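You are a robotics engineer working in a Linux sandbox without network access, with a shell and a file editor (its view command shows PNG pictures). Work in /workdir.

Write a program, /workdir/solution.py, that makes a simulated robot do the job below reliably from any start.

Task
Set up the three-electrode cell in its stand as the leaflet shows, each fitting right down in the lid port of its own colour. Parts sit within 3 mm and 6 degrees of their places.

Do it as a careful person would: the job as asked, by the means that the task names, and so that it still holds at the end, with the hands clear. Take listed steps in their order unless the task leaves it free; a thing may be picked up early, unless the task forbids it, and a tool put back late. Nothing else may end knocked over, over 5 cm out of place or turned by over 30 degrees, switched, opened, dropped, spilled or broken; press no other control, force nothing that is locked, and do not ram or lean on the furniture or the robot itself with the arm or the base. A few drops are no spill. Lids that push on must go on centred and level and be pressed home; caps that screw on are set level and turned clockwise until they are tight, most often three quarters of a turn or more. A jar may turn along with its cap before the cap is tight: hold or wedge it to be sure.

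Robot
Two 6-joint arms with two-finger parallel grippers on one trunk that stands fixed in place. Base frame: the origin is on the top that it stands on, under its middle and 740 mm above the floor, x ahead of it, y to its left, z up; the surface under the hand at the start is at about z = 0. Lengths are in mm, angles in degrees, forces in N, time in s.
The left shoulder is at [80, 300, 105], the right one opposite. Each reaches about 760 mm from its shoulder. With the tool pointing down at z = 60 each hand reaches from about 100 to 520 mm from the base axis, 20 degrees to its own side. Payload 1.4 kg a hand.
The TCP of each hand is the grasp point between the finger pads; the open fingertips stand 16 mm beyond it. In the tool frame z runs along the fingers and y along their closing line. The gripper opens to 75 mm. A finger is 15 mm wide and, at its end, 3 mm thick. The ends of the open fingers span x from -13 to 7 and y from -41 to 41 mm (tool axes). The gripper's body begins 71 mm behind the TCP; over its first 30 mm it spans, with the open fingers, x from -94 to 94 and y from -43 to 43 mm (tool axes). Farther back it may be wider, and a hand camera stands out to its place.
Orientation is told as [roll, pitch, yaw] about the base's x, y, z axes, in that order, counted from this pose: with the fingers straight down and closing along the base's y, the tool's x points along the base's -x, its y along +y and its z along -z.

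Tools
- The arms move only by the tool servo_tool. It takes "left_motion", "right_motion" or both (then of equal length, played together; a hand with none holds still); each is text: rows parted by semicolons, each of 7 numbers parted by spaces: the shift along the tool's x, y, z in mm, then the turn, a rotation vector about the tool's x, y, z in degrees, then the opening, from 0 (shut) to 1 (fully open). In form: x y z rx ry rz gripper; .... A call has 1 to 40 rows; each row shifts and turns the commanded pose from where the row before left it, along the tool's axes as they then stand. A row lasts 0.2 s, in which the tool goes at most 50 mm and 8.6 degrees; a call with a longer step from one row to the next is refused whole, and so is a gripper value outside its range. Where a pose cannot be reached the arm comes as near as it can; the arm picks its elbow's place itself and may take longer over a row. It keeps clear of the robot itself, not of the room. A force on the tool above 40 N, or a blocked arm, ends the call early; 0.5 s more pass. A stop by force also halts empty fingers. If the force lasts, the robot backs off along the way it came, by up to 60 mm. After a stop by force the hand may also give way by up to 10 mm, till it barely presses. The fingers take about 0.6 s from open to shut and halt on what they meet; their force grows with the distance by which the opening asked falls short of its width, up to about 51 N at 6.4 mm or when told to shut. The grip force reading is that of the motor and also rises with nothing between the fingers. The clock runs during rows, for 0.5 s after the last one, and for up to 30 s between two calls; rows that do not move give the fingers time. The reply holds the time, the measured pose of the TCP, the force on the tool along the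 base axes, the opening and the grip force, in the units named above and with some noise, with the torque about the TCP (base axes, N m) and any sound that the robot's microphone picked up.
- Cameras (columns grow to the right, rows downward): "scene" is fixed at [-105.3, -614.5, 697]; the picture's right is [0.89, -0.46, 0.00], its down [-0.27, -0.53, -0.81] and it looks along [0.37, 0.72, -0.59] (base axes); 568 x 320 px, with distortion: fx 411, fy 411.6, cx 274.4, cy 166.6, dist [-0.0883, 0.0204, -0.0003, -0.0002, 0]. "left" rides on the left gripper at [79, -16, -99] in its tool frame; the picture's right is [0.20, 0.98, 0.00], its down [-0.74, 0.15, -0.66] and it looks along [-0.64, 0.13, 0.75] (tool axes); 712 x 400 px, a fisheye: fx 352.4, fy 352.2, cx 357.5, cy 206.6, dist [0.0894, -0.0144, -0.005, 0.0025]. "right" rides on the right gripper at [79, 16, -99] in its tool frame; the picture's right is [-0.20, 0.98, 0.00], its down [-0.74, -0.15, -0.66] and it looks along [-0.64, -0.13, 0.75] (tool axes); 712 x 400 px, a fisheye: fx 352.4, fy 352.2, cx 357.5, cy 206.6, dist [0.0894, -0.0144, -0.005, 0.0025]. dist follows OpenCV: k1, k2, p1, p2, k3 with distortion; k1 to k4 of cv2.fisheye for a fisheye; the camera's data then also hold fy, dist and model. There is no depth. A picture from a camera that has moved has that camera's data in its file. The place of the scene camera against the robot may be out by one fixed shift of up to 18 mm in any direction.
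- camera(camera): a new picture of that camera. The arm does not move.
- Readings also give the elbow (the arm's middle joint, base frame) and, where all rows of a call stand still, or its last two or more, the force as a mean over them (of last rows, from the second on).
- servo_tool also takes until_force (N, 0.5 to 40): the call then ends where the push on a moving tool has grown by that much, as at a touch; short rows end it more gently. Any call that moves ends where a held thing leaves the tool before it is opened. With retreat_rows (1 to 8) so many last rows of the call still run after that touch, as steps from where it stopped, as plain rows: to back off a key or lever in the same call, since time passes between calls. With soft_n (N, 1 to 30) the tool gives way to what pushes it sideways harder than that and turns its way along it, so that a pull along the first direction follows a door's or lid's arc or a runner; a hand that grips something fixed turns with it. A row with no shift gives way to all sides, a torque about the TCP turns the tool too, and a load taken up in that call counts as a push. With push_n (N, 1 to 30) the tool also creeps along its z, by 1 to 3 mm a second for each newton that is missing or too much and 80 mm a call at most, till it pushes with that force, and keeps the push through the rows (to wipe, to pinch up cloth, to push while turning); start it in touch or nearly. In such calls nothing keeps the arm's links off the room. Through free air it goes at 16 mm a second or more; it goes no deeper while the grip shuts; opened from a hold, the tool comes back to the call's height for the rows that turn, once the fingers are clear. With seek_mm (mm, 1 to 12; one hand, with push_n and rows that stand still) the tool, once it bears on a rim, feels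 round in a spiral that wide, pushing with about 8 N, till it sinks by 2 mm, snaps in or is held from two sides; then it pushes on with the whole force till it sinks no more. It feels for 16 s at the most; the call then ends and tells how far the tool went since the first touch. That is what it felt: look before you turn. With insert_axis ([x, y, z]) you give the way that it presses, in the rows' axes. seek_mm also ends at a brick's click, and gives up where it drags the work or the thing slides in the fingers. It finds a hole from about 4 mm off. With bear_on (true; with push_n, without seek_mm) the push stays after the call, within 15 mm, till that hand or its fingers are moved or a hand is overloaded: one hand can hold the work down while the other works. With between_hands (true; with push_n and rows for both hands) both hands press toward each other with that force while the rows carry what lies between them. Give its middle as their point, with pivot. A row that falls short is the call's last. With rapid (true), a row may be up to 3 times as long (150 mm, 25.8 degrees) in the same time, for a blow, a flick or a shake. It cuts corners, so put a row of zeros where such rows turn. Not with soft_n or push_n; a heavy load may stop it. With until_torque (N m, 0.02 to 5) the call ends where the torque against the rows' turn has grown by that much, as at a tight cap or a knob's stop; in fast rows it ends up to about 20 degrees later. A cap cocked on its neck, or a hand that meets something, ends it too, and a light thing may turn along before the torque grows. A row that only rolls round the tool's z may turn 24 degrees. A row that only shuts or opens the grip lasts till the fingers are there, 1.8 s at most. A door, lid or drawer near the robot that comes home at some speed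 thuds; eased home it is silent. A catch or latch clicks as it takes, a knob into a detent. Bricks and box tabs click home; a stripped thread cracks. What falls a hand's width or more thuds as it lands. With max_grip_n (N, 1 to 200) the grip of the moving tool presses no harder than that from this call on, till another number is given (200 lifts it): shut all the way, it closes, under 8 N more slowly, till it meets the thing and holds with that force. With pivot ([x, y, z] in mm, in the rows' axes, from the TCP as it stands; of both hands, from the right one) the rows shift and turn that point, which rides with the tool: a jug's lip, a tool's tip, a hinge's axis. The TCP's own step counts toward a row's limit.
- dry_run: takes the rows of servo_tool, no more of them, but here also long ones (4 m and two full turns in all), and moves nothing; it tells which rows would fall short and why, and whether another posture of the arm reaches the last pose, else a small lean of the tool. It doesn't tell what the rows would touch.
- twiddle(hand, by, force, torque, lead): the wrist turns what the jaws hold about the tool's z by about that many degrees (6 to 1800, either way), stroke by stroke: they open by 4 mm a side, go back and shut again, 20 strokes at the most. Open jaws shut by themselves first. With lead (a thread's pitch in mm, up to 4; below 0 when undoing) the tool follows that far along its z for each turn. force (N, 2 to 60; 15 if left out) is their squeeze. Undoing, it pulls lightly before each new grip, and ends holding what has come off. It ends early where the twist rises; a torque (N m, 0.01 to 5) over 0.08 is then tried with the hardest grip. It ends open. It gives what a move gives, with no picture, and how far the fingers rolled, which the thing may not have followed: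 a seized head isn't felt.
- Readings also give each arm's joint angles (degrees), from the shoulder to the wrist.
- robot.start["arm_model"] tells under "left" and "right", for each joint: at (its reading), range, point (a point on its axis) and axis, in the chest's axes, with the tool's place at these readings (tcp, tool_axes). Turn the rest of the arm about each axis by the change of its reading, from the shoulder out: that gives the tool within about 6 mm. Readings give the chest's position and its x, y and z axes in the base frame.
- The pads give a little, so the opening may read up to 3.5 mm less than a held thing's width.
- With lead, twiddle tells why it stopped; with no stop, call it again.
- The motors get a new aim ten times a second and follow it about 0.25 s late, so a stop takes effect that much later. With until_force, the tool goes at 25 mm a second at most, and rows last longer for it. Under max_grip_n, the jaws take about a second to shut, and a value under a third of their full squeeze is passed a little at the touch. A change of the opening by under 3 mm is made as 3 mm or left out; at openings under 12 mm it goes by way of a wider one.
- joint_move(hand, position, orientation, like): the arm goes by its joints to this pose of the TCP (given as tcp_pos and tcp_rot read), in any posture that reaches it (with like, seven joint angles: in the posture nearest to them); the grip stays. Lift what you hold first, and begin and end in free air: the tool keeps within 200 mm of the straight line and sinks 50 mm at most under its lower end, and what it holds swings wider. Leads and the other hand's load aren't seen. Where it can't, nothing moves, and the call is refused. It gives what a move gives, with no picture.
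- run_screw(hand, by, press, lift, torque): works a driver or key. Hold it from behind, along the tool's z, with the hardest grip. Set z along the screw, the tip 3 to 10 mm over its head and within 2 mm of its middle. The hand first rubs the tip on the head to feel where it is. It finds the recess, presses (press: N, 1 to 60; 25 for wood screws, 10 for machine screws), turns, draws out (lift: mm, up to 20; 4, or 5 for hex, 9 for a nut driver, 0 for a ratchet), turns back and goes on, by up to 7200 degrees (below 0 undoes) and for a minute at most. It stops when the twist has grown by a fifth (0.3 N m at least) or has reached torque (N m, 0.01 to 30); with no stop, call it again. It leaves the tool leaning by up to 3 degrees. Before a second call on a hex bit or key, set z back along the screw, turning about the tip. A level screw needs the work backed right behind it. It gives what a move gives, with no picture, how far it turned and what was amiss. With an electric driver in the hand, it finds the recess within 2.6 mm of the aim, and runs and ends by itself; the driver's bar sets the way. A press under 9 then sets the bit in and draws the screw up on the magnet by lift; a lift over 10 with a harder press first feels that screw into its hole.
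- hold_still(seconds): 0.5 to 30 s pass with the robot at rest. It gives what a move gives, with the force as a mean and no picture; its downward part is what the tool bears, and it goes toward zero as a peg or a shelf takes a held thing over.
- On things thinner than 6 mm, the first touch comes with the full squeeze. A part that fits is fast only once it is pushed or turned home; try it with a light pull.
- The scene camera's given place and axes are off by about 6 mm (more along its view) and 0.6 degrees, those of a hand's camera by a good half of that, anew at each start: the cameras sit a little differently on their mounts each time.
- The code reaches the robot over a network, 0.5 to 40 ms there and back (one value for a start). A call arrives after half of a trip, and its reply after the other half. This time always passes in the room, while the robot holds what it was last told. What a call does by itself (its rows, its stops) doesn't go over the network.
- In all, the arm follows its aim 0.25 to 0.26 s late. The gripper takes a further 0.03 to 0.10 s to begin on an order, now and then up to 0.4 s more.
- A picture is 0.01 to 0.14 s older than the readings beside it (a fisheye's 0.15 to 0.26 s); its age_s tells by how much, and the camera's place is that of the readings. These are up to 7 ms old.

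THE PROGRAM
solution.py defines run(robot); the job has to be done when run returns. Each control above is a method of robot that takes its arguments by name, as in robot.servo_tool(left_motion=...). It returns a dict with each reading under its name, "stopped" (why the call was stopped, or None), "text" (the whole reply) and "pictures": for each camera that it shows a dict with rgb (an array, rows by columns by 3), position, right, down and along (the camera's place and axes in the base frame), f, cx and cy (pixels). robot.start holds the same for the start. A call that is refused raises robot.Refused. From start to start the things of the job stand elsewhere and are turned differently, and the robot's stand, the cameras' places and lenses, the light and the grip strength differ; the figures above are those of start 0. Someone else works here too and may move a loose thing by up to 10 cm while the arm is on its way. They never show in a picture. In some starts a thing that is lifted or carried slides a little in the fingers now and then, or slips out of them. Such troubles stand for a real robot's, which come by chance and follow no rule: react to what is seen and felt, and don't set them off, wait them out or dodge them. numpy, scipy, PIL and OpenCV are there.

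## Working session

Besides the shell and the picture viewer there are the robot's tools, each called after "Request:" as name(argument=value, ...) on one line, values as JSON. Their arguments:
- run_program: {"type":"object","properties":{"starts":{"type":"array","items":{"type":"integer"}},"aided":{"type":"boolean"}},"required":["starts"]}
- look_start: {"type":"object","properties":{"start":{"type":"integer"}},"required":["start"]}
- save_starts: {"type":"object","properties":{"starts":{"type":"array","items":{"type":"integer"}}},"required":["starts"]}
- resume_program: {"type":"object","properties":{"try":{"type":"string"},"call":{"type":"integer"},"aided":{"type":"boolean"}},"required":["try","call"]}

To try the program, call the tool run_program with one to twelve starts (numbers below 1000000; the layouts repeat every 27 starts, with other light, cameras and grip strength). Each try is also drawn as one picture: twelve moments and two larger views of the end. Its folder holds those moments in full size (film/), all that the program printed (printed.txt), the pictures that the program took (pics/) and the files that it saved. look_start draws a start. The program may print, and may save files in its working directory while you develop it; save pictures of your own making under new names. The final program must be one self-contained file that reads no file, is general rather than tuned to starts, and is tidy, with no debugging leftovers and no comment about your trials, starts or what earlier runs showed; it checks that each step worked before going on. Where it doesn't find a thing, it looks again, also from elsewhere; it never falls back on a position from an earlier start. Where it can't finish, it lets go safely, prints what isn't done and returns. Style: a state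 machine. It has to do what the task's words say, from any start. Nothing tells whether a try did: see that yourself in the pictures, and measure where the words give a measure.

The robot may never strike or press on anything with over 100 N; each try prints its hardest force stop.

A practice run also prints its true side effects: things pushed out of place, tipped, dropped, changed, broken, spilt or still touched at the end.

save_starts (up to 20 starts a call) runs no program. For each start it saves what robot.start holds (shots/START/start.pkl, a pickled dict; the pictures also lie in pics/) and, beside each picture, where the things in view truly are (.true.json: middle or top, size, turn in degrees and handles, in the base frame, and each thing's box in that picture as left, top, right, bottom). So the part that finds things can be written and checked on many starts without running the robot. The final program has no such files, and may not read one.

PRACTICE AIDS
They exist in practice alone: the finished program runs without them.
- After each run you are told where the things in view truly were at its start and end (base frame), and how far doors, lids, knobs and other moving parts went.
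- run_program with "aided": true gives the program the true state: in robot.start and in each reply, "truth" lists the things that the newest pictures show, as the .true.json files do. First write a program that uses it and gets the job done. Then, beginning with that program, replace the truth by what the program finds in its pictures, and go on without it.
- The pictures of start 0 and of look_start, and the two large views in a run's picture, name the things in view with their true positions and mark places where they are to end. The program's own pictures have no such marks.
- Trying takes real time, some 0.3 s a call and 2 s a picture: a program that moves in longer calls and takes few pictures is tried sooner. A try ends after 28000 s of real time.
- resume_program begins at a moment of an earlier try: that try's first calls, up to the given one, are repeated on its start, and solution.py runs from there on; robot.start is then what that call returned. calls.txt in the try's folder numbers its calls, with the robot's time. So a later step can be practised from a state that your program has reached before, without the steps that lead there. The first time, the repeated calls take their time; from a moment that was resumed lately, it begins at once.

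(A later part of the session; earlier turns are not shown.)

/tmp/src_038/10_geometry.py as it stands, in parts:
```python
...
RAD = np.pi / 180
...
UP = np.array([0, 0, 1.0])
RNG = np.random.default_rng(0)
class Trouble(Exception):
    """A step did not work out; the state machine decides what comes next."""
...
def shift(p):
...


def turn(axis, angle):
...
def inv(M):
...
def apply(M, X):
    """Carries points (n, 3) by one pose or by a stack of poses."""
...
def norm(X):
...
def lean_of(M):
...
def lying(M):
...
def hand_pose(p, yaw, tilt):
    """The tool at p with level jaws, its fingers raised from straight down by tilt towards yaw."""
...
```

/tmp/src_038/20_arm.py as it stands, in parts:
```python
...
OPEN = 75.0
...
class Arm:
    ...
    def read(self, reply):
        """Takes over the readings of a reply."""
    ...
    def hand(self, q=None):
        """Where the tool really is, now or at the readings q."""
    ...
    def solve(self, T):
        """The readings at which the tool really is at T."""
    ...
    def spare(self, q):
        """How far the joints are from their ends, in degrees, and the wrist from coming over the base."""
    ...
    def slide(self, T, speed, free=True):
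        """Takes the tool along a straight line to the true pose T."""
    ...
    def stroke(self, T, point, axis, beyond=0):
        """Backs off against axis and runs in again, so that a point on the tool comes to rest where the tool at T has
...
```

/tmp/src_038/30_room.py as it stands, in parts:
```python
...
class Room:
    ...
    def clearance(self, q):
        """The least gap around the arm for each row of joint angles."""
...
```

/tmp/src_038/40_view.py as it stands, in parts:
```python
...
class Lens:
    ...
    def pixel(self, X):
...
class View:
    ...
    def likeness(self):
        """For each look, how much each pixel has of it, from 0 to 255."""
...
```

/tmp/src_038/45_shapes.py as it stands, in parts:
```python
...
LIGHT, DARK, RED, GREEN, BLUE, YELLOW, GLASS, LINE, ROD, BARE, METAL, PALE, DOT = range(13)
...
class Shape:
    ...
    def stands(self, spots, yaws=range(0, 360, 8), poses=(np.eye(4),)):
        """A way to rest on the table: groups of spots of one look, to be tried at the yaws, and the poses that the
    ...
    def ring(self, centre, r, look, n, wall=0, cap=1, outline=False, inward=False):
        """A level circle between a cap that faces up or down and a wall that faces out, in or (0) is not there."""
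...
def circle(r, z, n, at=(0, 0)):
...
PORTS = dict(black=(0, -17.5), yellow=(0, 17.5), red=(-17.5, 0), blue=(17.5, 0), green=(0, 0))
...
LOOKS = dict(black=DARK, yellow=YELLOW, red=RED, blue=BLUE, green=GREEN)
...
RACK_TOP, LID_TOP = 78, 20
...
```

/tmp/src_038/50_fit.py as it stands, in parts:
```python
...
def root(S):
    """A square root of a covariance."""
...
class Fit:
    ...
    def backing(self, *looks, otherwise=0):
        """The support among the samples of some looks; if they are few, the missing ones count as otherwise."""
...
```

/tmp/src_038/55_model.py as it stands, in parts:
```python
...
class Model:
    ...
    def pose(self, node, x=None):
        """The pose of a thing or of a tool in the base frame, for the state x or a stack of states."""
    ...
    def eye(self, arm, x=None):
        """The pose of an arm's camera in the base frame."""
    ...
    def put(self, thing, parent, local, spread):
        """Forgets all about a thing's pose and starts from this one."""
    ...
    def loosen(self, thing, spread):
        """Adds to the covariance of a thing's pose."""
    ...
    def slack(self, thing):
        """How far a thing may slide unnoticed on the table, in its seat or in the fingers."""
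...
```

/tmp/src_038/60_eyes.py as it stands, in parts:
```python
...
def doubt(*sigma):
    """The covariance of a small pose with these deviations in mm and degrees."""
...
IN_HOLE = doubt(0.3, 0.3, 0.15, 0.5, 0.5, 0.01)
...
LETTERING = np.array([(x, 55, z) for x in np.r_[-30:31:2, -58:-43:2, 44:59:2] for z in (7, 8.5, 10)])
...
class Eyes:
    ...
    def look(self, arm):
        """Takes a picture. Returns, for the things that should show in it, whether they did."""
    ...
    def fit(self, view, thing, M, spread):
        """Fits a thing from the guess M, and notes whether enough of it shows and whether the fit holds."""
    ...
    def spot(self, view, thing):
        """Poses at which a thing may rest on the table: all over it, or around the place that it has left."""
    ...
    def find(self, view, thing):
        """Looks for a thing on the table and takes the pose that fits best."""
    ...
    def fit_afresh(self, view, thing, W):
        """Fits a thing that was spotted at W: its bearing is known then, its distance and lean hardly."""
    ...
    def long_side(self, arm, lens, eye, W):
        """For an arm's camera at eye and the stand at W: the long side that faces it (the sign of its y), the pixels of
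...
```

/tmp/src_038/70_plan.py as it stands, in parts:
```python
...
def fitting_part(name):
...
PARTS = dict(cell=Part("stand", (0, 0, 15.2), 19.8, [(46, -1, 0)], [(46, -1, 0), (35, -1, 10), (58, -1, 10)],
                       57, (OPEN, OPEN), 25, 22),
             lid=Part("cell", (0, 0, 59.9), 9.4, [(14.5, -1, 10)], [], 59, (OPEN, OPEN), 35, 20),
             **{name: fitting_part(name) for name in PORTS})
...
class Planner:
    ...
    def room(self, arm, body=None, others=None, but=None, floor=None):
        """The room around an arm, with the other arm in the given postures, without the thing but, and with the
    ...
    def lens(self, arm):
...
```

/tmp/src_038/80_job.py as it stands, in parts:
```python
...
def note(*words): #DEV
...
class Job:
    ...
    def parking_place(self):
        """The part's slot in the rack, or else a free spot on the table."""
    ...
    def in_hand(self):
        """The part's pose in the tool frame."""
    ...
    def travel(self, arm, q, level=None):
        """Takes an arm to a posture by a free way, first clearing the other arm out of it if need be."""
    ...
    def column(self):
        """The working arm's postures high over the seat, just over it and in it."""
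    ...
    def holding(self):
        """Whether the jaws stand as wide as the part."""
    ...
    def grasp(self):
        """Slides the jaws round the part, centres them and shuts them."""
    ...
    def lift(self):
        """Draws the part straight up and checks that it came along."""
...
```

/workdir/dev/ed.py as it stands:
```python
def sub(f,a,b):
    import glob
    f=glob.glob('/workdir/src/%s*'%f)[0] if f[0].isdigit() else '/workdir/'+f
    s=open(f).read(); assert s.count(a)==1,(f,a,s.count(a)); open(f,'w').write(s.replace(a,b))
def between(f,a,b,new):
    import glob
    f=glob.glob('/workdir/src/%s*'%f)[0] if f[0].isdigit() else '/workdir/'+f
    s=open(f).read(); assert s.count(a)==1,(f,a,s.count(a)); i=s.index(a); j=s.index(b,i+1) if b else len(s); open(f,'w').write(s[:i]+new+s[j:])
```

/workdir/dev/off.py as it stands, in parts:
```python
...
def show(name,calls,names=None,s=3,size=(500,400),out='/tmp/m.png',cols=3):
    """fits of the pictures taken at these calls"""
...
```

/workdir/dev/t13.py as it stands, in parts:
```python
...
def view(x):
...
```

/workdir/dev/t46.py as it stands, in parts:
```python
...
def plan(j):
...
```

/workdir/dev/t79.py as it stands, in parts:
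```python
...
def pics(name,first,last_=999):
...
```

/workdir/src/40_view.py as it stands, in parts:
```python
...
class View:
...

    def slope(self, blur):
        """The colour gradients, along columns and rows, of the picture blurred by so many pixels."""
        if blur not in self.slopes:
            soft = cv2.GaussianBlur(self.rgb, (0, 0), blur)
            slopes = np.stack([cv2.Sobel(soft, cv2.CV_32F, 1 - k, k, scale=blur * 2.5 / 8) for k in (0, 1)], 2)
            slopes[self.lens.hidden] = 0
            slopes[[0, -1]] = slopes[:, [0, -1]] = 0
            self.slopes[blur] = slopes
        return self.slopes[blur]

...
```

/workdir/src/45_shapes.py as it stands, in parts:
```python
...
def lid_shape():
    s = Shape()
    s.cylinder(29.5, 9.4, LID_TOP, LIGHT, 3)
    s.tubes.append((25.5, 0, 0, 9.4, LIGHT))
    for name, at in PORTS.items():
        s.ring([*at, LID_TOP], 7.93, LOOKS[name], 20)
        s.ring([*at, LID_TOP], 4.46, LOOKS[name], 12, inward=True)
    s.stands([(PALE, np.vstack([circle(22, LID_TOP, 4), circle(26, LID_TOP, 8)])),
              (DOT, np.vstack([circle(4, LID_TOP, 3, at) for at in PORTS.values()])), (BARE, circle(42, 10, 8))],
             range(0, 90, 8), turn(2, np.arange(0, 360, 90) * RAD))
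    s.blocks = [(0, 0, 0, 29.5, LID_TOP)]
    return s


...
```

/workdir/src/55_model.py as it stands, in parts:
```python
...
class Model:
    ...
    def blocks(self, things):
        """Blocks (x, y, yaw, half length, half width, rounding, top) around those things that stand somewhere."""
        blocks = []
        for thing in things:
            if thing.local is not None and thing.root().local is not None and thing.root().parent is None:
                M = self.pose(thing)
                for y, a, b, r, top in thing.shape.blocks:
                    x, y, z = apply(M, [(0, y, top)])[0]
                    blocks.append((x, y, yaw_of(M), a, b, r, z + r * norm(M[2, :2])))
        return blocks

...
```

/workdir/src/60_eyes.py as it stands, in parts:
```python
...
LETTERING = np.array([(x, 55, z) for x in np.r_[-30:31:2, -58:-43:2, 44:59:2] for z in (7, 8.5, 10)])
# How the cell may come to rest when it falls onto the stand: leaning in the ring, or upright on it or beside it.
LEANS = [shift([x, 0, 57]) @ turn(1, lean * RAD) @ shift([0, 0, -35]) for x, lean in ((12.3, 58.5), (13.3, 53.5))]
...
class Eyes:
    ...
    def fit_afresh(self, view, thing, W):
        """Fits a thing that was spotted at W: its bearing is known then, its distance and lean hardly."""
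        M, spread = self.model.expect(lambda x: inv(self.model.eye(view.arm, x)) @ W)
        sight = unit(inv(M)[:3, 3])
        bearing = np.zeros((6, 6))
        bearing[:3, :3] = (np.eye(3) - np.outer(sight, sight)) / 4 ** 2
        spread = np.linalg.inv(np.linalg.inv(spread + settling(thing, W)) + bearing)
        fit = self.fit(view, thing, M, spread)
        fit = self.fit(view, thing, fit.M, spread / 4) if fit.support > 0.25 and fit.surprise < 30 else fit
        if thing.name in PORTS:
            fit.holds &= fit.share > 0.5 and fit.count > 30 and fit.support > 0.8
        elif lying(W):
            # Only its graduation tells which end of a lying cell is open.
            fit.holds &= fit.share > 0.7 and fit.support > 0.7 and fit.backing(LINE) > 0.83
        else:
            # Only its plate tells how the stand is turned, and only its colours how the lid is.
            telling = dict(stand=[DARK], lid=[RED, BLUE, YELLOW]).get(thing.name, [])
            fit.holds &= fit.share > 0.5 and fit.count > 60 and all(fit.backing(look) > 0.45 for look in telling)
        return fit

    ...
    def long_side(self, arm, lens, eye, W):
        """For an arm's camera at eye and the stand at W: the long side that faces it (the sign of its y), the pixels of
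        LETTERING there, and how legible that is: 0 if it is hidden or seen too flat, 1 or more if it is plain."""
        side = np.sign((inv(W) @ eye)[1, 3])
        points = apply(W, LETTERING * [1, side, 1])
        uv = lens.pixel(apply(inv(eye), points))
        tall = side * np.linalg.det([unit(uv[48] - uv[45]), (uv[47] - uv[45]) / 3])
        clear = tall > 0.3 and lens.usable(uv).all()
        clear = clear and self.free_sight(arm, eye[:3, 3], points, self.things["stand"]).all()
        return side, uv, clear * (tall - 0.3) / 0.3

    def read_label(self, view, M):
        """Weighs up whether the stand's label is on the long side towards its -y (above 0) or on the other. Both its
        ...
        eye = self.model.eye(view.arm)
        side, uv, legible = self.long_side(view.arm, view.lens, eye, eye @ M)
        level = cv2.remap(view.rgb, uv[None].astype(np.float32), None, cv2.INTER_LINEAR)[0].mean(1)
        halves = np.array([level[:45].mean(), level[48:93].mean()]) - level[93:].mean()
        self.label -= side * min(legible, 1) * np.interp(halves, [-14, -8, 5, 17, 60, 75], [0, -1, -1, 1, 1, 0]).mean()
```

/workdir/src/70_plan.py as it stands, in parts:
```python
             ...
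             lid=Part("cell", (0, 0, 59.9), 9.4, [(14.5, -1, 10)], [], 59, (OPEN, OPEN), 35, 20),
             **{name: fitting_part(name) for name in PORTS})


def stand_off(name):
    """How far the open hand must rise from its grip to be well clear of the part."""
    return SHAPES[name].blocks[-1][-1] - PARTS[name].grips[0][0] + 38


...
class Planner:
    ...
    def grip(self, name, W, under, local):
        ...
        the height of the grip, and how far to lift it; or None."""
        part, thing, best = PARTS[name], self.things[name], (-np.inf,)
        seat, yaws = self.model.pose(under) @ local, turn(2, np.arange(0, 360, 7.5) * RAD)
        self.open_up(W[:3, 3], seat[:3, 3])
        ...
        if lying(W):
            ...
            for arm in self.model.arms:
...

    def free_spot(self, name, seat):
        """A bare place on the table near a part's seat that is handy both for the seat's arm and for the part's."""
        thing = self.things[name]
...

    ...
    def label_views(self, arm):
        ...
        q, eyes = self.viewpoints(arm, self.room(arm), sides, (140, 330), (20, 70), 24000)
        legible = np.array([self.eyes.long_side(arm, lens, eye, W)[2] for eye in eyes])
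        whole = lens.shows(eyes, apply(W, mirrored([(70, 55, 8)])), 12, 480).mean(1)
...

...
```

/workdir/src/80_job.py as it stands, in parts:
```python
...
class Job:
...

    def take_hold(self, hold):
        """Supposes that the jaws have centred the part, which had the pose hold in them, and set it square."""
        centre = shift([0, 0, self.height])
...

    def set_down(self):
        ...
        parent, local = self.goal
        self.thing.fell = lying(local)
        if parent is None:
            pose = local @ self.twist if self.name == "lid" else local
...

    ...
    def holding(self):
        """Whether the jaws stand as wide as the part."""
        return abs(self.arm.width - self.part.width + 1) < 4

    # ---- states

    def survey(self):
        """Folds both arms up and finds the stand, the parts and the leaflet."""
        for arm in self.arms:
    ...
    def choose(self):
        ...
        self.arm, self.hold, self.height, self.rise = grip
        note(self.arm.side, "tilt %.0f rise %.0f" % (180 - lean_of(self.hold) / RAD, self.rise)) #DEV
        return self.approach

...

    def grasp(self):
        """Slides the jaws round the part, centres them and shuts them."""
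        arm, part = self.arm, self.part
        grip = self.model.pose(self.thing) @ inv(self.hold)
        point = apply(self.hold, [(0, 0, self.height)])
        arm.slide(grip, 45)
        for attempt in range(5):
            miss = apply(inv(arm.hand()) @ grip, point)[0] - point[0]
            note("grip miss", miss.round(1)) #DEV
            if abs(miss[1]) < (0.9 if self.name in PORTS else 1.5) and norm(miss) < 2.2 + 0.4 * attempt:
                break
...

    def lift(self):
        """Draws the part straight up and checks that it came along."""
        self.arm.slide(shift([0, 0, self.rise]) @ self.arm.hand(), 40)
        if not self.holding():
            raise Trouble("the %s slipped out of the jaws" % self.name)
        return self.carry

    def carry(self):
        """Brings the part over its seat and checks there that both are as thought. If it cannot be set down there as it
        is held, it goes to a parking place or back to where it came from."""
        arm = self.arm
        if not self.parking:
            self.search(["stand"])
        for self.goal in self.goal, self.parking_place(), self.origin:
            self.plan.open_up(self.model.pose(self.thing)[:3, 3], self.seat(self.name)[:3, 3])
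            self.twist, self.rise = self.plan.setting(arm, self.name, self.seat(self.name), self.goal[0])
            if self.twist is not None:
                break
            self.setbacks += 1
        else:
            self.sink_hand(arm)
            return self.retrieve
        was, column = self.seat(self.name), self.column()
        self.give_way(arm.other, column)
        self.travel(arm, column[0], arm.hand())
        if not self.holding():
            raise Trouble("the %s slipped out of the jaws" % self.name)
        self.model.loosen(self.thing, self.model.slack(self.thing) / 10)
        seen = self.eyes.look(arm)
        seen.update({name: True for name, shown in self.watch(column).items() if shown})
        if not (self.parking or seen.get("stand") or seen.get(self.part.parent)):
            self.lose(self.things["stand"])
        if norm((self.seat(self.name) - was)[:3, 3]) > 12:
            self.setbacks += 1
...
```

View /tmp/m.png

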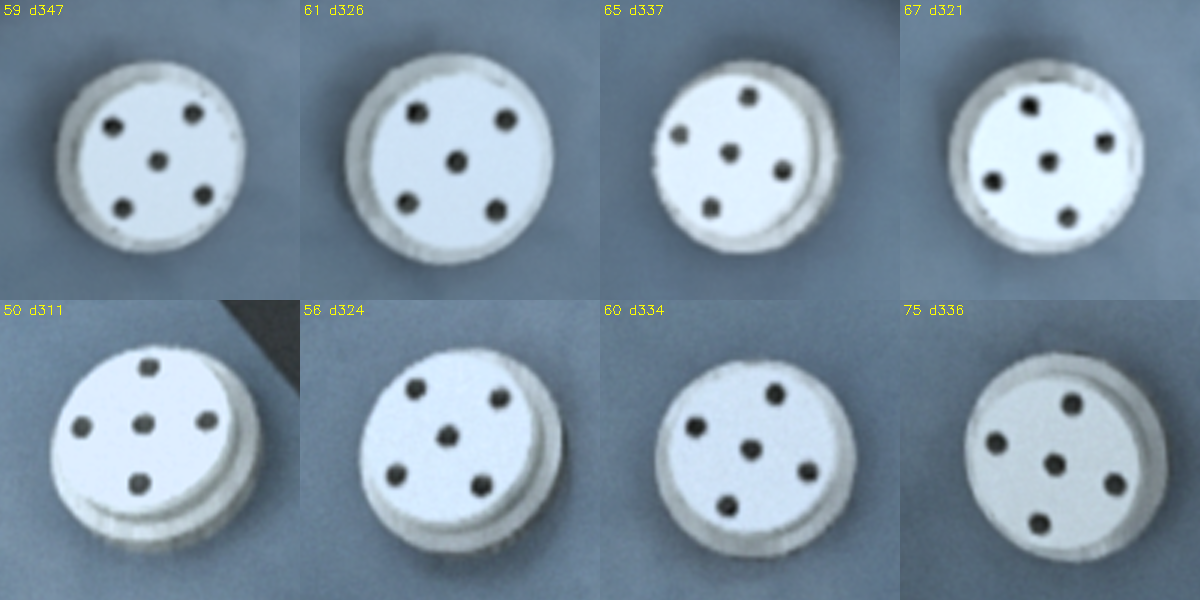

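```bash
cd /workdir/dev; python3 - <<'E'
from ed import *
sub('45','''        s.ring([*at, LID_TOP], 4.46, LOOKS[name], 12, inward=True)
''','''        s.ring([*at, LID_TOP], 4.46, LOOKS[name], 12, inward=True)
        s.ring([*at, 0], 3.2, DARK, 10, cap=-1)
''')
sub('45','''             range(0, 90, 8), turn(2, np.arange(0, 360, 90) * RAD))
''','''             range(0, 90, 8), turn(2, np.arange(0, 360, 90) * RAD))
    s.stands([(PALE, circle(17, LID_TOP, 4)), (DOT, [(*at, LID_TOP) for at in PORTS.values()]),
              (BARE, circle(42, 5, 8))], range(0, 90, 8), [shift(LID_TOP * UP) @ turn(0, np.pi)])
''')
sub('55','''z + r * norm(M[2, :2])))''','''max(z, M[2, 3]) + r * norm(M[2, :2])))''')
sub('60','''            # Only its graduation tells which end of a lying cell is open.
            fit.holds &= fit.share > 0.7 and fit.support > 0.7 and fit.backing(LINE) > 0.83
''','''            # Only its graduation tells which end of a lying cell is open, and only its holes that a lid is overturned.
            fit.holds &= fit.share > 0.7 and fit.support > 0.7 and fit.backing(LINE, DARK) > 0.83
''')
sub('70','''        part, thing, best = PARTS[name], self.things[name], (-np.inf,)
''','''        if name == "lid" and lying(W):
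            return self.overturned_grip(W)
        part, thing, best = PARTS[name], self.things[name], (-np.inf,)
''')
sub('70','''    def free_spot(self, name, seat):
''','''    def overturned_grip(self, W):
        """A grip for just picking up the lid when it lies upside down: that of an upright lid with its rim there."""
        flip = shift(26 * UP) @ turn(0, np.pi)
        grip = None if lying(W @ flip) else self.grip("lid", W @ flip, None, W @ flip)
        return grip and (grip[0], grip[1] @ flip, flip[2, 3] - grip[2], grip[3])

    def handover(self, giver, n=4000):
        """For passing the lid on with the hands face to face and the jaws crossed: the giver's posture, and the lid's
        pose in the other hand."""
        taker, held = giver.other, inv(giver.hand()) @ self.model.pose(self.things["lid"])
        side, (height, x, z) = np.sign(taker.base[1]), PARTS["lid"].grips[0]
        hands = (shift(RNG.uniform([230, 20, 220], [450, 100, 340], (n, 3)) * [1, side, 1])
                 @ turn(2, side * RNG.uniform(50, 130, n) * RAD) @ turn(1, RNG.uniform(60, 120, n) * RAD)
                 @ turn(2, RNG.uniform(-np.pi, np.pi, n)))
        crossed = turn(2, np.arctan2(held[1, 1], held[1, 0]) + np.pi * RNG.integers(0, 2, n))
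        holds = shift([x, 0, z]) @ inv(crossed @ hand_pose([0, 0, height], 0, 15 * RAD))
        poses = [(giver, hands), (giver, hands @ shift(-BACK_OFF * UP)), (taker, hands @ held @ inv(holds)),
                 (taker, hands @ held @ shift(BACK_OFF * UP) @ inv(holds))]
        postures = [(arm, arm.solve(T)) for arm, T in poses]
        merit = np.min([np.minimum(arm.spare(q), self.room(arm, others=[]).clearance(q) - 10) for arm, q in postures], 0)
        if merit.max() < 5:
            raise Trouble("there is no room to pass the lid on")
        return postures[0][1][np.argmax(merit)], holds[np.argmax(merit)]

    def free_spot(self, name, seat):
''')
sub('70','''def stand_off(name):
''','''BACK_OFF = 60  # How far a hand stands back from the lid before and after it is passed on.


def stand_off(name):
''')
sub('70','''             **{name: fitting_part(name) for name in PORTS})


BACK_OFF''','''             **{name: fitting_part(name) for name in PORTS})
BACK_OFF''')
between('80','''    def grasp(self):
''','''    def lift(self):''','''    def grasp(self):
        """Takes the part from above, and notes where it came from."""
        under = self.thing.parent
        self.origin = under, inv(self.model.pose(under)) @ self.model.pose(self.thing)
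        self.close_in(-UP)
        if under:
            self.model.loosen(under.root(), doubt(0.7, 0.7, 0, 0, 0, 0.4))
        return self.lift

''')
sub('80','''    def take_hold(self, hold):
''','''    def close_in(self, axis):
        """Slides the jaws round the part along an axis, centres them and shuts them."""
        arm = self.arm
        grip = self.model.pose(self.thing) @ inv(self.hold)
        point = apply(self.hold, [(0, 0, self.height)])
        arm.slide(grip, 45)
        for attempt in range(5):
            miss = apply(inv(arm.hand()) @ grip, point)[0] - point[0]
            note("grip miss", miss.round(1)) #DEV
            if abs(miss[1]) < (0.9 if self.name in PORTS else 1.5) and norm(miss) < 2.2 + 0.4 * attempt:
                break
            if attempt and norm(miss) > 9:
                raise Trouble("something is in the way of the jaws")
            arm.stroke(grip, point[0], axis)
        hold = self.in_hand()
        arm.grip(0, self.part.force)
        note("width", arm.width, arm.reply[arm.side + "_grasp_force"]) #DEV
        if not self.holding():
            raise Trouble("the jaws did not shut on the %s" % self.name)
        self.take_hold(hold)

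    def take_hold(self, hold):
''')
sub('80','''        self.arm.slide(shift([0, 0, self.rise]) @ self.arm.hand(), 40)
        if not self.holding():
            raise Trouble("the %s slipped out of the jaws" % self.name)
        return self.carry
''','''        self.arm.slide(shift([0, 0, self.rise]) @ self.arm.hand(), 40)
        self.check_hold()
        return self.offer if self.name == "lid" and lying(self.model.pose(self.thing)) else self.carry

    def offer(self):
        """Holds the lid, which lay upside down, out to the other hand. That comes up to it and looks at it."""
        taker = self.arm.other
        posture, self.hold = self.plan.handover(self.arm)
        self.travel(self.arm, posture)
        self.check_hold()
        self.model.loosen(self.thing, self.model.slack(self.thing))
        taker.opening = 1
        self.travel(taker, taker.solve(self.model.pose(self.thing) @ shift(BACK_OFF * UP) @ inv(self.hold)))
        self.eyes.look(taker)
        taker.slide(self.model.pose(self.thing) @ shift(BACK_OFF / 2 * UP) @ inv(self.hold), 45)
        if not self.eyes.look(taker).get(self.name):
            raise Trouble("the lid does not show in the jaws")
        return self.take_over

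    def take_over(self):
        """The other hand takes the lid, to park it the right way up. Whichever hand does not hold it then backs off."""
        self.arm, self.height = self.arm.other, self.part.grips[0][0]
        try:
            self.close_in(-self.model.pose(self.thing)[:3, 2])
            self.goal = self.origin = self.parking_place()
        finally:
            self.arm, idle = self.thing.parent, self.thing.parent.other
            idle.grip(OPEN)
            idle.slide(idle.hand() @ shift(-BACK_OFF * UP), 45)
        return self.carry
''')
sub('80','''        self.travel(arm, column[0], arm.hand())
        if not self.holding():
            raise Trouble("the %s slipped out of the jaws" % self.name)
''','''        self.travel(arm, column[0], arm.hand())
        self.check_hold()
''')
sub('80','''        return abs(self.arm.width - self.part.width + 1) < 4
''','''        return abs(self.arm.width - self.part.width + 1) < 4

    def check_hold(self):
        if not self.holding():
            raise Trouble("the %s slipped out of the jaws" % self.name)
''')
sub('80','''        self.thing.fell = lying(local)
''','''        self.thing.fell = lying(local) or self.name == "lid" and parent is None
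''')
E
cd ..; python3 dev/build.py; cd dev; cat > t80.py <<'E'
from t79 import *
import sys
for name,a,b in [('038_start23',50,110),('038_start9',40,100),('037_start18',47,100),('037_start30',48,75),('037_start23',54,72),('037_start20',55,64),('037_start28',67,76),('037_start6',54,63)][int(sys.argv[1])::2]:
    print(name)
    for c,j,arm,v in pics(name,a,b):
        lid=j.things['lid']; P=list(j.eyes.spot(v,lid)); F=[(j.eyes.fit_afresh(v,lid,W),lying(W)) for W in P]; line=''
        for ly in True,False:
            for f,_ in sorted([p for p in F if p[1]==ly],key=lambda f:-f[0].support)[:1]:
                W=j.model.eye(arm)@f.M; line+=' | %s %s s%.2f d%.2f %s %.0f'%('down' if ly else 'up','Y' if f.holds else 'n',f.support,f.backing(DARK),apply(W,[(0,0,10)])[0].round(),lean_of(W)/RAD)
        if line: print(' ',c,line,flush=True)
E
(python3 t80.py 0 > /tmp/o0 2>&1 & python3 t80.py 1 > /tmp/o1 2>&1; wait); cat /tmp/o0 /tmp/o1 | cut -c1-150
```

```text
038_start23
  55  | down n s0.89 d0.00 [533. 232.  35.] 151 | up n s0.87 d0.00 [659. 463. -21.] 27
  59  | down Y s0.96 d1.00 [ 281. -118.    9.] 179
  61  | down Y s1.00 d1.00 [ 281. -118.   10.] 179
  65  | down Y s0.80 d1.00 [ 281. -118.   10.] 180
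  67  | down Y s1.00 d1.00 [ 281. -118.   10.] 180
  69  | down Y s0.79 d1.00 [ 281. -118.   10.] 180
  80  | down Y s1.00 d1.00 [ 281. -119.   10.] 180
  86  | down n s0.46 d0.64 [574. 252.  14.] 158
  93  | down Y s0.77 d1.00 [ 281. -119.   10.] 179
  95  | down n s0.70 d1.00 [ 279. -114.    7.] 179
  101  | down n s0.44 d0.66 [579. 238.   2.] 167
  110  | down Y s0.85 d1.00 [ 280. -119.   10.] 180 | up n s0.23 d0.22 [652. 371.   7.] 23
037_start18
  55  | down Y s0.99 d1.00 [ 284. -196.    9.] 179
  57  | down Y s0.90 d1.00 [ 283. -196.   10.] 179 | up n s0.73 d0.00 [681. 287. -11.] 28
  59  | down Y s1.00 d1.00 [ 283. -196.    9.] 180
  61  | down Y s0.99 d1.00 [ 283. -195.   10.] 179
  63  | down Y s0.97 d1.00 [ 283. -196.   11.] 179
  67  | down Y s0.82 d1.00 [ 284. -195.   10.] 180
  71  | down Y s0.80 d1.00 [ 283. -196.   10.] 180
  75  | down Y s0.79 d1.00 [ 283. -195.    8.] 180
  77  | down Y s0.85 d1.00 [ 283. -196.   10.] 180
  81  | down n s0.38 d0.58 [610. 229.  19.] 161 | up n s0.32 d0.28 [620. 211.  12.] 24
  89  | down n s0.57 d0.76 [643. 173.  23.] 165
  91  | down Y s0.75 d1.00 [ 282. -194.    8.] 179
  93  | down n s0.35 d0.46 [642. 197.  -0.] 174 | up n s0.36 d0.62 [633. 161.  15.] 16
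  97  | down Y s0.78 d1.00 [ 282. -195.   10.] 179
037_start23
  57  | down n s0.53 d0.48 [ 229. -159.   16.] 164 | up Y s0.98 d1.00 [ 231. -161.   18.] 22
  59  | down n s0.50 d0.40 [ 229. -158.   16.] 168 | up Y s0.98 d0.97 [ 231. -161.   17.] 22
  65  | down Y s1.00 d1.00 [ 229. -164.   18.] 150 | up Y s0.95 d1.00 [ 231. -163.   19.] 23
  69  | down n s0.68 d0.68 [ 228. -158.   15.] 163 | up Y s0.96 d1.00 [ 231. -160.   18.] 22
  71  | down n s0.46 d0.44 [ 227. -154.   11.] 167 | up Y s0.96 d0.97 [ 231. -161.   17.] 22
037_start28
  70  | down n s0.58 d0.56 [443. 283.  13.] 161 | up Y s0.98 d0.97 [440. 283.  10.] 0
  74  | down n s0.41 d0.30 [446. 281.  10.] 175 | up Y s0.98 d0.97 [440. 283.  10.] 0
038_start9
  48  | down Y s0.84 d1.00 [238. 352.  10.] 179
  50  | down Y s0.90 d1.00 [237. 352.  10.] 180
  56  | down Y s0.79 d1.00 [238. 352.  11.] 180
  60  | down Y s0.89 d1.00 [238. 352.  10.] 179
  64  | down Y s1.00 d1.00 [236. 355.  10.] 180
  70  | down Y s0.81 d1.00 [239. 353.   9.] 180
  75  | down Y s0.83 d1.00 [239. 354.  10.] 180
  83  | down n s0.49 d0.62 [655. 695.   0.] 175
  89  | down n s0.56 d0.00 [620. 682.  19.] 150
  91  | down n s0.52 d0.38 [ 675. -271.    9.] 166
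  95  | down Y s0.83 d1.00 [237. 353.   9.] 180
  97  | down n s0.50 d0.28 [ 663. -261.   18.] 166
037_start30
  50  | down n s0.57 d0.50 [391. 370.   8.] 175 | up Y s0.98 d0.97 [388. 369.  16.] 19
  52  | down n s0.72 d0.54 [389. 368.  17.] 171 | up Y s0.99 d1.00 [388. 368.  17.] 19
  56  | down n s0.38 d0.46 [398. 379.   1.] 167
  60  | down n s0.79 d0.60 [389. 368.  18.] 170 | up Y s0.99 d1.00 [388. 369.  17.] 20
  62  | down n s0.55 d0.58 [389. 369.  17.] 174 | up Y s0.99 d1.00 [387. 369.  17.] 19
  64  | down n s0.33 d0.40 [394. 376.   6.] 158 | up Y s0.98 d1.00 [387. 369.  17.] 19
  68  | down n s0.59 d0.56 [391. 371.  12.] 167 | up Y s0.98 d1.00 [388. 368.  17.] 20
  70  | down n s0.75 d0.76 [391. 369.  15.] 171 | up Y s0.98 d1.00 [388. 369.  17.] 19
  72  | down n s0.38 d0.46 [391. 369.  15.] 176 | up Y s1.00 d1.00 [387. 369.  17.] 20
  74  | down n s0.32 d0.42 [395. 372.   7.] 164 | up Y s0.97 d0.97 [387. 369.  17.] 19
037_start20
  58  | down Y s1.00 d1.00 [246. 303.  17.] 179 | up n s1.00 d1.00 [246. 302.  13.] 6
  60  | down n s0.43 d0.48 [244. 306.   6.] 160 | up Y s0.99 d1.00 [247. 302.  13.] 6
  62  | down n s0.48 d0.64 [238. 311.  -1.] 161 | up Y s0.99 d1.00 [246. 301.  12.] 6
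037_start6
  57  | down Y s1.00 d1.00 [ 305. -165.   14.] 176 | up Y s1.00 d1.00 [ 305. -165.   10.] 1
  61  | down n s0.49 d0.34 [ 313. -167.   16.] 172 | up Y s0.99 d0.97 [ 305. -168.   10.] 0
```

```bash
cd /workdir/dev; python3 - <<'E'
from ed import *
sub('60','''        elif lying(W):
            # Only its graduation tells which end of a lying cell is open, and only its holes that a lid is overturned.
            fit.holds &= fit.share > 0.7 and fit.support > 0.7 and fit.backing(LINE, DARK) > 0.83
''','''        elif lying(W):
            # Only its graduation tells which end of a lying cell is open. An overturned lid has no colours at its holes.
            fit.holds &= fit.share > 0.7 and fit.support > 0.7 and fit.backing(LINE, DARK) > 0.83
            fit.holds &= thing.name != "lid" or view.read(view.likeness[PALE], apply(fit.M, BY_HOLES)).mean() > 190
''')
sub('60','''# How the cell may come to rest''','''BY_HOLES = np.vstack([circle(6, 0, 6, at) for at in PORTS.values()])
# How the cell may come to rest''')
sub('40','''    def slope(self, blur):
''','''    def read(self, image, X):
        """What an image of this view has at points that are given in the camera's frame."""
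        return cv2.remap(image, self.lens.pixel(X)[None].astype(np.float32), None, cv2.INTER_LINEAR)[0]

    def slope(self, blur):
''')
sub('60','''        """For an arm's camera at eye and the stand at W: the long side that faces it (the sign of its y), the pixels of
        LETTERING there, and how legible that is: 0 if it is hidden or seen too flat, 1 or more if it is plain."""''','''        """For an arm's camera at eye and the stand at W: the long side that faces it (the sign of its y), and how
        legible that is: 0 if it is hidden or seen too flat, 1 or more if it is plain."""''')
sub('60','''        return side, uv, clear * (tall - 0.3) / 0.3''','''        return side, clear * (tall - 0.3) / 0.3''')
sub('60','''        side, uv, legible = self.long_side(view.arm, view.lens, eye, eye @ M)
        level = cv2.remap(view.rgb, uv[None].astype(np.float32), None, cv2.INTER_LINEAR)[0].mean(1)
''','''        side, legible = self.long_side(view.arm, view.lens, eye, eye @ M)
        level = view.read(view.rgb, apply(M, LETTERING * [1, side, 1])).mean(1)
''')
sub('70','eye, W)[2] for eye','eye, W)[1] for eye')
sub('dev/t80.py',"lean_of(W)/RAD)\n","lean_of(W)/RAD)+(' p%.0f'%v.read(v.likeness[PALE],apply(f.M,BY_HOLES)).mean() if ly else '')\n")
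E
cd ..; python3 dev/build.py; cd dev; (python3 t80.py 0 > /tmp/o0 2>&1 & python3 t80.py 1 > /tmp/o1 2>&1; wait); cat /tmp/o0 /tmp/o1 | grep -E "start|d1.00 .* p|Error" | sed -e 's/ | up.*/ UP/' -e 's/| down//' -e 's/\[.*\]//' | tr '\n' ';'
cat > t81.py <<'E'
from t79 import *
for name,a in ('038_start23',59),('038_start9',48),('037_start18',55):
    for c,j,arm,v in pics(name,a,a):
        lid=j.things['lid']; j.eyes.find(v,lid); W=j.model.pose(lid); j.name='lid'; t=time.time()
        g=j.plan.grip('lid',W,*j.places['lid']); print(name,W[:3,3].round(),g and (g[0].side,'tilt %.0f'%(lean_of(g[1])/RAD),g[2:]),'%.1fs'%(time.time()-t))
        giver,hold=g[:2]; giver.q=giver.solve(shift(g[3]*UP)@W@inv(hold)); giver.width=58; j.model.put(lid,giver,hold,IN_HOLE); t=time.time()
        q,h=j.plan.handover(giver); H=giver.hand(q); T=H@hold@inv(h); q2=giver.other.solve(T)
        print('   ',(q/RAD).round(),H[:3,3].round(),H[:3,2].round(2),'|',(q2/RAD).round(),T[:3,2].round(2),'cross %.2f'%(H[:3,1]@T[:3,1]),giver.spare(q).round(),giver.other.spare(q2).round(),'%.1fs'%(time.time()-t))
E
python3 t81.py
```

```text
038_start23;  59   Y s0.96 d1.00  179 p255;  61   Y s1.00 d1.00  179 p255;  65   Y s0.80 d1.00  180 p255;  67   Y s1.00 d1.00  180 p255;  69   Y s0.79 d1.00  180 p254;  80   Y s1.00 d1.00  180 p255;  93   Y s0.77 d1.00  179 p250;  95   n s0.70 d1.00  179 p210;  110   Y s0.85 d1.00  180 p255 UP;037_start18;  55   Y s0.99 d1.00  179 p255;  57   Y s0.90 d1.00  179 p254 UP;  59   Y s1.00 d1.00  180 p255;  61   Y s0.99 d1.00  179 p255;  63   Y s0.97 d1.00  179 p255;  67   Y s0.82 d1.00  180 p255;  71   Y s0.80 d1.00  180 p255;  75   Y s0.79 d1.00  180 p221;  77   Y s0.85 d1.00  180 p255;  91   Y s0.75 d1.00  179 p238;  97   Y s0.78 d1.00  179 p255;037_start23;  65   n s1.00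 d1.00  150 p9 UP;037_start28;038_start9;  48   Y s0.84 d1.00  179 p255;  50   Y s0.90 d1.00  180 p255;  56   Y s0.79 d1.00  180 p255;  60   Y s0.89 d1.00  179 p255;  64   Y s1.00 d1.00  180 p255;  70   Y s0.81 d1.00  180 p255;  75   Y s0.83 d1.00  180 p255;  95   Y s0.83 d1.00  180 p255;037_start30;037_start20;  58   n s1.00 d1.00  179 p2 UP;037_start6;  57   n s1.00 d1.00  176 p2 UP;      found [(np.float64(0.96), np.float64(0.0), np.int64(111), array([ 282., -119.,   20.]), array([ 0., -0., -1.]))]
038_start23 [ 281. -118.   19.] ('left', 'tilt 20', (np.float64(11.5), np.float64(43.5))) 0.0s
    [ -27.   14.   84.   29.   57. -102.] [381. -46. 317.] [ 0.01 -0.95 -0.32] | [ 14.  -8. 135. -60. -51.  65.] [0.41 0.88 0.25] cross -0.00 16.0 28.0 0.6s
      found [(np.float64(0.84), np.float64(0.0), np.int64(102), array([237., 352.,  20.]), array([ 0., -0., -1.]))]
038_start9 [238. 352.  20.] ('left', 'tilt 20', (np.float64(11.5), np.float64(83.5))) 0.1s
    [ -26.    0.  107.   -4.   63. -105.] [331. -27. 338.] [ 0.02 -0.99 -0.11] | [ 22. -25. 134. -37. -43.  40.] [0.39 0.9  0.2 ] cross 0.00 13.0 25.0 0.7s
      found [(np.float64(0.99), np.float64(0.0), np.int64(111), array([ 282., -197.,   20.]), array([ 0., -0., -1.]))]
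037_start18 [ 284. -196.   19.] ('right', 'tilt 4', (np.float64(11.5), np.float64(43.5))) 0.2s
    [ 31.  -2. 132. -59. -59.  43.] [302.  34. 266.] [0.   0.99 0.15] | [-17. -23. 136.  -3.  57. -98.] [ 0.26 -0.94 -0.21] cross 0.00 29.0 20.0 0.6s
```

```bash
cd /workdir; python3 dev/build.py 038_start9 44; python3 -m py_compile solution.py; grep -n "^RESUME\|^DROPS" solution.py
```

```text
2290:RESUME = ('038_start9', 44)
2291:DROPS = None
```

Request:
resume_program(try="038_start9", call=44, aided=true)

```text
start 9: the program ran to its end; ended at 766 s after 249 calls; force stops 0; side effects: none; picture: runs/039_start9/film.png
truly, at the start (base frame, mm): cell stand middle [236.0, 209.0, 18.0], turned -27.0 degrees; glass cell middle [171.0, 343.0, 35.0], turned 77.0 degrees; cell lid middle [195.0, 533.0, 10.0], turned 35.0 degrees; gas tube middle [227.0, -98.0, 66.0], turned -59.0 degrees; counter electrode middle [144.0, 38.0, 73.0], turned -59.0 degrees; reference electrode middle [206.0, -64.0, 80.0], turned -59.0 degrees; working electrode middle [165.0, 4.0, 87.0], turned -59.0 degrees; leaflet middle [601.0, 108.0, 133.0], turned -110.0 degrees; lab bottle middle [660.0, -260.0, 68.0], turned -80.0 degrees; conical flask middle [660.0, -380.0, 73.0], turned -90.0 degrees; electrode holder middle [186.0, -30.0, 39.0], turned -59.0 degrees
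truly, at the end (base frame, mm): cell stand middle [236.0, 209.0, 18.0], turned -27.0 degrees; glass cell middle [237.0, 209.0, 50.0], turned -18.0 degrees; cell lid middle [237.0, 210.0, 85.0], turned -27.0 degrees; port stopper middle [229.0, 194.0, 94.0], turned -39.0 degrees; gas tube middle [245.0, 225.0, 83.0], turned -33.0 degrees; counter electrode middle [222.0, 218.0, 90.0], turned 4.0 degrees; reference electrode middle [252.0, 202.0, 97.0], turned -15.0 degrees; working electrode middle [237.0, 210.0, 104.0], turned -10.0 degrees; electrode holder middle [186.0, -30.0, 39.0], turned -59.0 degrees; cap middle [660.0, -260.0, 129.0], turned -80.0 degrees
Setback: the lid does not show in the jaws.
   TEXT 78 ['stopped in row 9 (left hand): the held thing left the tool; the commanded pose is now the measured one']
Setback: the left arm stopped short (stopped in row 9 (left hand): the held thing left the tool; the commanded pose is now the measured one).
Setback: the lid is not where it was.
The cell is set up.
todo [] calls 249 pics 85 real 972 cpu 122 MB 770 {'ser': 721, 'cam': 131}
```

```bash
cd /workdir; awk '/-- approach lid/{f=1} f' runs/039_start9/notes.txt | grep -v -E "stroke|offset|down|found \[\]" | head -90 | sed -e 's/np.float64//g' -e 's/np.int64//g' | cut -c1-150
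```

```text
48 -- approach lid
50    look l sta+ gre+ rac+ cel+
52       found [((0.99), (0.0), (92), array([238., 354.,  20.]), array([ 0., -0., -1.]))]
52    look l sta+ lid+ cel+
52 -- grasp lid
53 grip miss [ 0.9 -0.1  0.5]
54 width 58.0 30.7
54 -- lift lid
55       truth [233.0, 350.0, 91.0] -129.0 179 inhand [ 0.1 -1.9  9.3]
55 -- offer lid
56       truth [233.0, 350.0, 91.0] -129.0 179 inhand [ 0.3 -2.2  9.5]
57       truth [404.0, -32.0, 317.0] -11.0 90 inhand [-5.4  0.8  7.3]
58       truth [404.0, -32.0, 317.0] -11.0 90 inhand [-5.4  0.9  7.3]
59       truth [404.0, -32.0, 317.0] -11.0 90 inhand [-4.1  0.9  7.8]
59       fit lid 0.11 n219 su3 [ 0.7 -3.2  4.7  0.3  0.  -3.3]
59       fit lid 0.11 n219 su2 [ 0.8 -3.2  4.6  0.3  0.  -3.4]
59    look r lid-
60       truth [404.0, -32.0, 317.0] -10.0 90 inhand [-4.1  1.1  7.8]
61       truth [404.0, -32.0, 317.0] -10.0 90 inhand [-4.1  0.9  7.8]
61       fit lid 0.10 n220 su1 [-0.2 -3.8  1.   1.3 -0.5  0.3]
61       fit lid 0.11 n220 su2 [-0.6 -2.3  0.4  6.  -1.6 -3.5]
61    look r lid-
61 Setback: the lid does not show in the jaws.
61 -- recover lid
62       truth [405.0, -32.0, 330.0] -12.0 90 inhand [-4.1  1.4  7.9]
62 -- carry lid
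63       truth [405.0, -32.0, 331.0] -12.0 90 inhand [-3.8  0.6  7.8]
64       truth [240.0, 350.0, 95.0] -129.0 179 inhand [-0.7 -2.8  8.7]
65       truth [240.0, 350.0, 95.0] -129.0 179 inhand [-0.8 -3.   8.7]
65       fit lid 0.99 n76 su0 [ 0.3  0.8 -0.2 -0.2 -0.  -0.1]
65    look l sta+ lid+ cel+
66       truth [240.0, 350.0, 95.0] -129.0 179 inhand [-0.7 -2.1  8.7]
67       truth [240.0, 350.0, 95.0] -129.0 179 inhand [-0.5 -2.1  8.7]
67       fit lid 0.60 n75 su2 [-0.4 -0.5  0.5 -0.2  0.1 -0.1]
67    look r sta+ lid+ cel+
67 -- lower lid
68       truth [236.0, 352.0, 10.0] -129.0 180 inhand [ 0.5 -1.7  9. ]
69       truth [236.0, 352.0, 10.0] -129.0 180 inhand [ 0.4 -2.   9. ]
69       fit lid 0.88 n76 su3 [ 0.1 -0.8 -1.1  0.   0.1 -0.1]
69    look r sta+ lid+ cel+
69 seen [ 7.33  2.42 -0.94] lean 0.5 lid 78.2 [-64.7 128.4]
69 -- release lid
70       truth [236.0, 352.0, 10.0] -129.0 180 inhand [ 4.3 -7.   8.2]
71 -- choose lid
71 label 7.533393398648747
71 left tilt 160 rise 64
71 -- approach lid
73    look l sta+ gre+ bla+ rac+ cel+
75       found [((1.0), (0.0), (93), array([242., 356.,  20.]), array([ 0., -0., -1.]))]
75    look l sta+ lid+ cel+
75 -- grasp lid
76 grip miss [ 1.9 -0.  -0.1]
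77 width 58.0 30.0
77 -- lift lid
78    STOP 78 stopped in row 9 (left hand): the held thing left the tool; the commanded pose is now the measured one
78    TEXT 78 ['stopped in row 9 (left hand): the held thing left the tool; the commanded pose is now the measured one']
78       truth [238.0, 362.0, 10.0] -129.0 180 inhand [24.1  8.8 54.7]
78 Setback: the left arm stopped short (stopped in row 9 (left hand): the held thing left the tool; the commanded pose is now the measured one).
78 -- recover lid
78 -- retrieve lid
82    look l sta+ lid- gre+ blu+ red+ bla+ rac+ cel+
82       perched []
82 Setback: the lid is not where it was.
82 -- recover lid
84 -- choose lid
86       found [((1.0), (0.0), (104), array([243., 364.,  20.]), array([ 0., -0., -1.]))]
86    look l sta+ lid+ cel+
86 label 7.533393398648747
86 left tilt 160 rise 44
86 -- approach lid
88    look l sta+ cel+
90       found [((0.98), (0.0), (92), array([245., 366.,  20.]), array([ 0., -0., -1.]))]
90    look l sta+ lid+ cel+
90 -- grasp lid
91 grip miss [ 0.8 -0.4  0.5]
92 width 58.0 30.4
92 -- lift lid
93       truth [236.0, 361.0, 52.0] -129.0 179 inhand [ 3.3 -5.4  7.8]
93 -- offer lid
94       truth [236.0, 361.0, 52.0] -129.0 179 inhand [ 3.5 -5.5  7.9]
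95       truth [337.0, -57.0, 253.0] -178.0 88 inhand [-3.1  2.5  8.9]
96       truth [337.0, -57.0, 254.0] -178.0 88 inhand [-3.   1.5  9.1]
97       truth [337.0, -57.0, 254.0] -178.0 88 inhand [-3.6  1.3  8.8]
97       fit lid 0.76 n219 su2 [-0.2  0.3 -2.3  0.4  0.6  0.3]
97    look r sta+ lid+ gre+ blu+ red+ bla+ yel+ rac+
98       truth [337.0, -57.0, 254.0] -178.0 88 inhand [-3.6  1.4  8.9]
99       truth [337.0, -57.0, 254.0] -178.0 88 inhand [-4.   1.3  8.9]
99       fit lid 0.72 n219 su2 [ 0.2 -0.1 -0.9 -0.  -0.  -0. ]
99    look r sta+ lid+ gre+ blu+ red+ bla+ yel+ rac+
99 -- take_over lid
```

```bash
cd /workdir; awk '/-- take_over lid/{f=1} f' runs/039_start9/notes.txt | grep -v -E "stroke|offset|down|found \[\]" | head -42 | sed -e 's/np.float64//g' -e 's/np.int64//g' | cut -c1-150; cd dev; python3 - <<'E'
from off import *
show('039_start9',[59,61,97,99],'lid',s=2,size=(700,560),cols=2)
E
```

```text
99 -- take_over lid
100 grip miss [0.3 1.2 0.1]
101 width 58.0 30.7
102       truth [337.0, -57.0, 253.0] -178.0 88 inhand [-1.6  2.8 15.3]
103       truth [337.0, -57.0, 253.0] -178.0 88 inhand [-1.8  2.8 15.3]
103 -- carry lid
104       truth [337.0, -57.0, 253.0] -178.0 88 inhand [-1.7  2.7 15.3]
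105       truth [316.0, 13.0, 49.0] 152.0 1 inhand [-3.9  0.5 15.1]
106       truth [316.0, 13.0, 49.0] 152.0 1 inhand [-4.8  0.1 15.5]
106       fit lid 0.70 n205 su0 [ 0.4 -0.  -0.1  0.  -0.3 -0.3]
106    look r lid+ blu+ yel+ rac+
107       truth [316.0, 13.0, 49.0] 152.0 1 inhand [-2.3  0.5 15.1]
108       truth [316.0, 13.0, 49.0] 152.0 1 inhand [-2.5  0.7 15. ]
108       fit lid 0.57 n95 su0 [-0.  -0.4  0.4 -0.1 -0.  -0.1]
108       fit lid 0.59 n95 su0 [-0.6 -0.2  0.8 -0.3  0.  -0.5]
108    look l gre+ red+ yel+ rac+
108 -- lower lid
109       truth [314.0, 11.0, 13.0] 153.0 1 inhand [-1.4  0.7 14.5]
110       truth [317.0, 14.0, 11.0] 153.0 1 inhand [-1.3  0.6 14.3]
111       truth [317.0, 14.0, 11.0] 153.0 1 inhand [-1.6  0.5 14.4]
111       fit lid 0.59 n103 su0 [ 0.3  0.2  0.5  0.1 -0.  -0.1]
111       fit lid 0.58 n103 su0 [-0.2  0.3  1.   0.   0.  -1. ]
111    look l gre+ red+ yel+ rac+
111 seen [-0.44  3.89  0.39] lean 1.0 lid -0.2 [ 160.1 -138.1]
111 -- release lid
112       truth [317.0, 14.0, 10.0] 153.0 0 inhand [-1.2  0.4 15.4]
113 -- choose lid
113 label 8.425127812141913
113 left tilt 20 rise 44
113 -- approach lid
116    look l yel+ rac+
118       found [((0.98), (0.0), (226), array([316.,  11.,   0.]), array([0., 0., 1.]))]
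118    look l lid+ yel+ rac+
118 -- choose lid
118 label 8.425127812141913
118 left tilt 20 rise 44
118 -- approach lid
120       found [((1.0), (0.0), (201), array([313.,  11.,   0.]), array([0., 0., 1.]))]
120    look l lid+ blu+ bla+ yel+ rac+
122       found [((1.0), (0.0), (225), array([313.,  12.,   0.]), array([0., 0., 1.]))]
122    look l lid+
122 -- grasp lid
-- offer lid
59 r lid 0.11 n219 sh0.98 su3 | lid 0.11 n219 sh0.98 su2
-- offer lid
61 r lid 0.10 n220 sh0.97 su1 | lid 0.11 n220 sh0.97 su2
-- offer lid
97 r sta 0.92 n138 sh0.62 su4 | lid 0.76 n219 sh0.97 su2 | gre 0.92 n93 sh0.61 su3 | blu 1.00 n87 sh0.64 su1 | red 0.98 n43 sh0.42 su0 | bla 1.00 n20 sh0.31 su0 | yel 0.95 n58 sh0.63 su1
-- offer lid
99 r sta 0.92 n142 sh0.63 su1 | lid 0.72 n219 sh0.97 su2 | gre 1.00 n104 sh0.62 su2 | blu 0.97 n81 sh0.70 su0 | red 1.00 n45 sh0.44 su0 | bla 1.00 n25 sh0.39 su0 | yel 1.00 n30 sh0.36 su2
```

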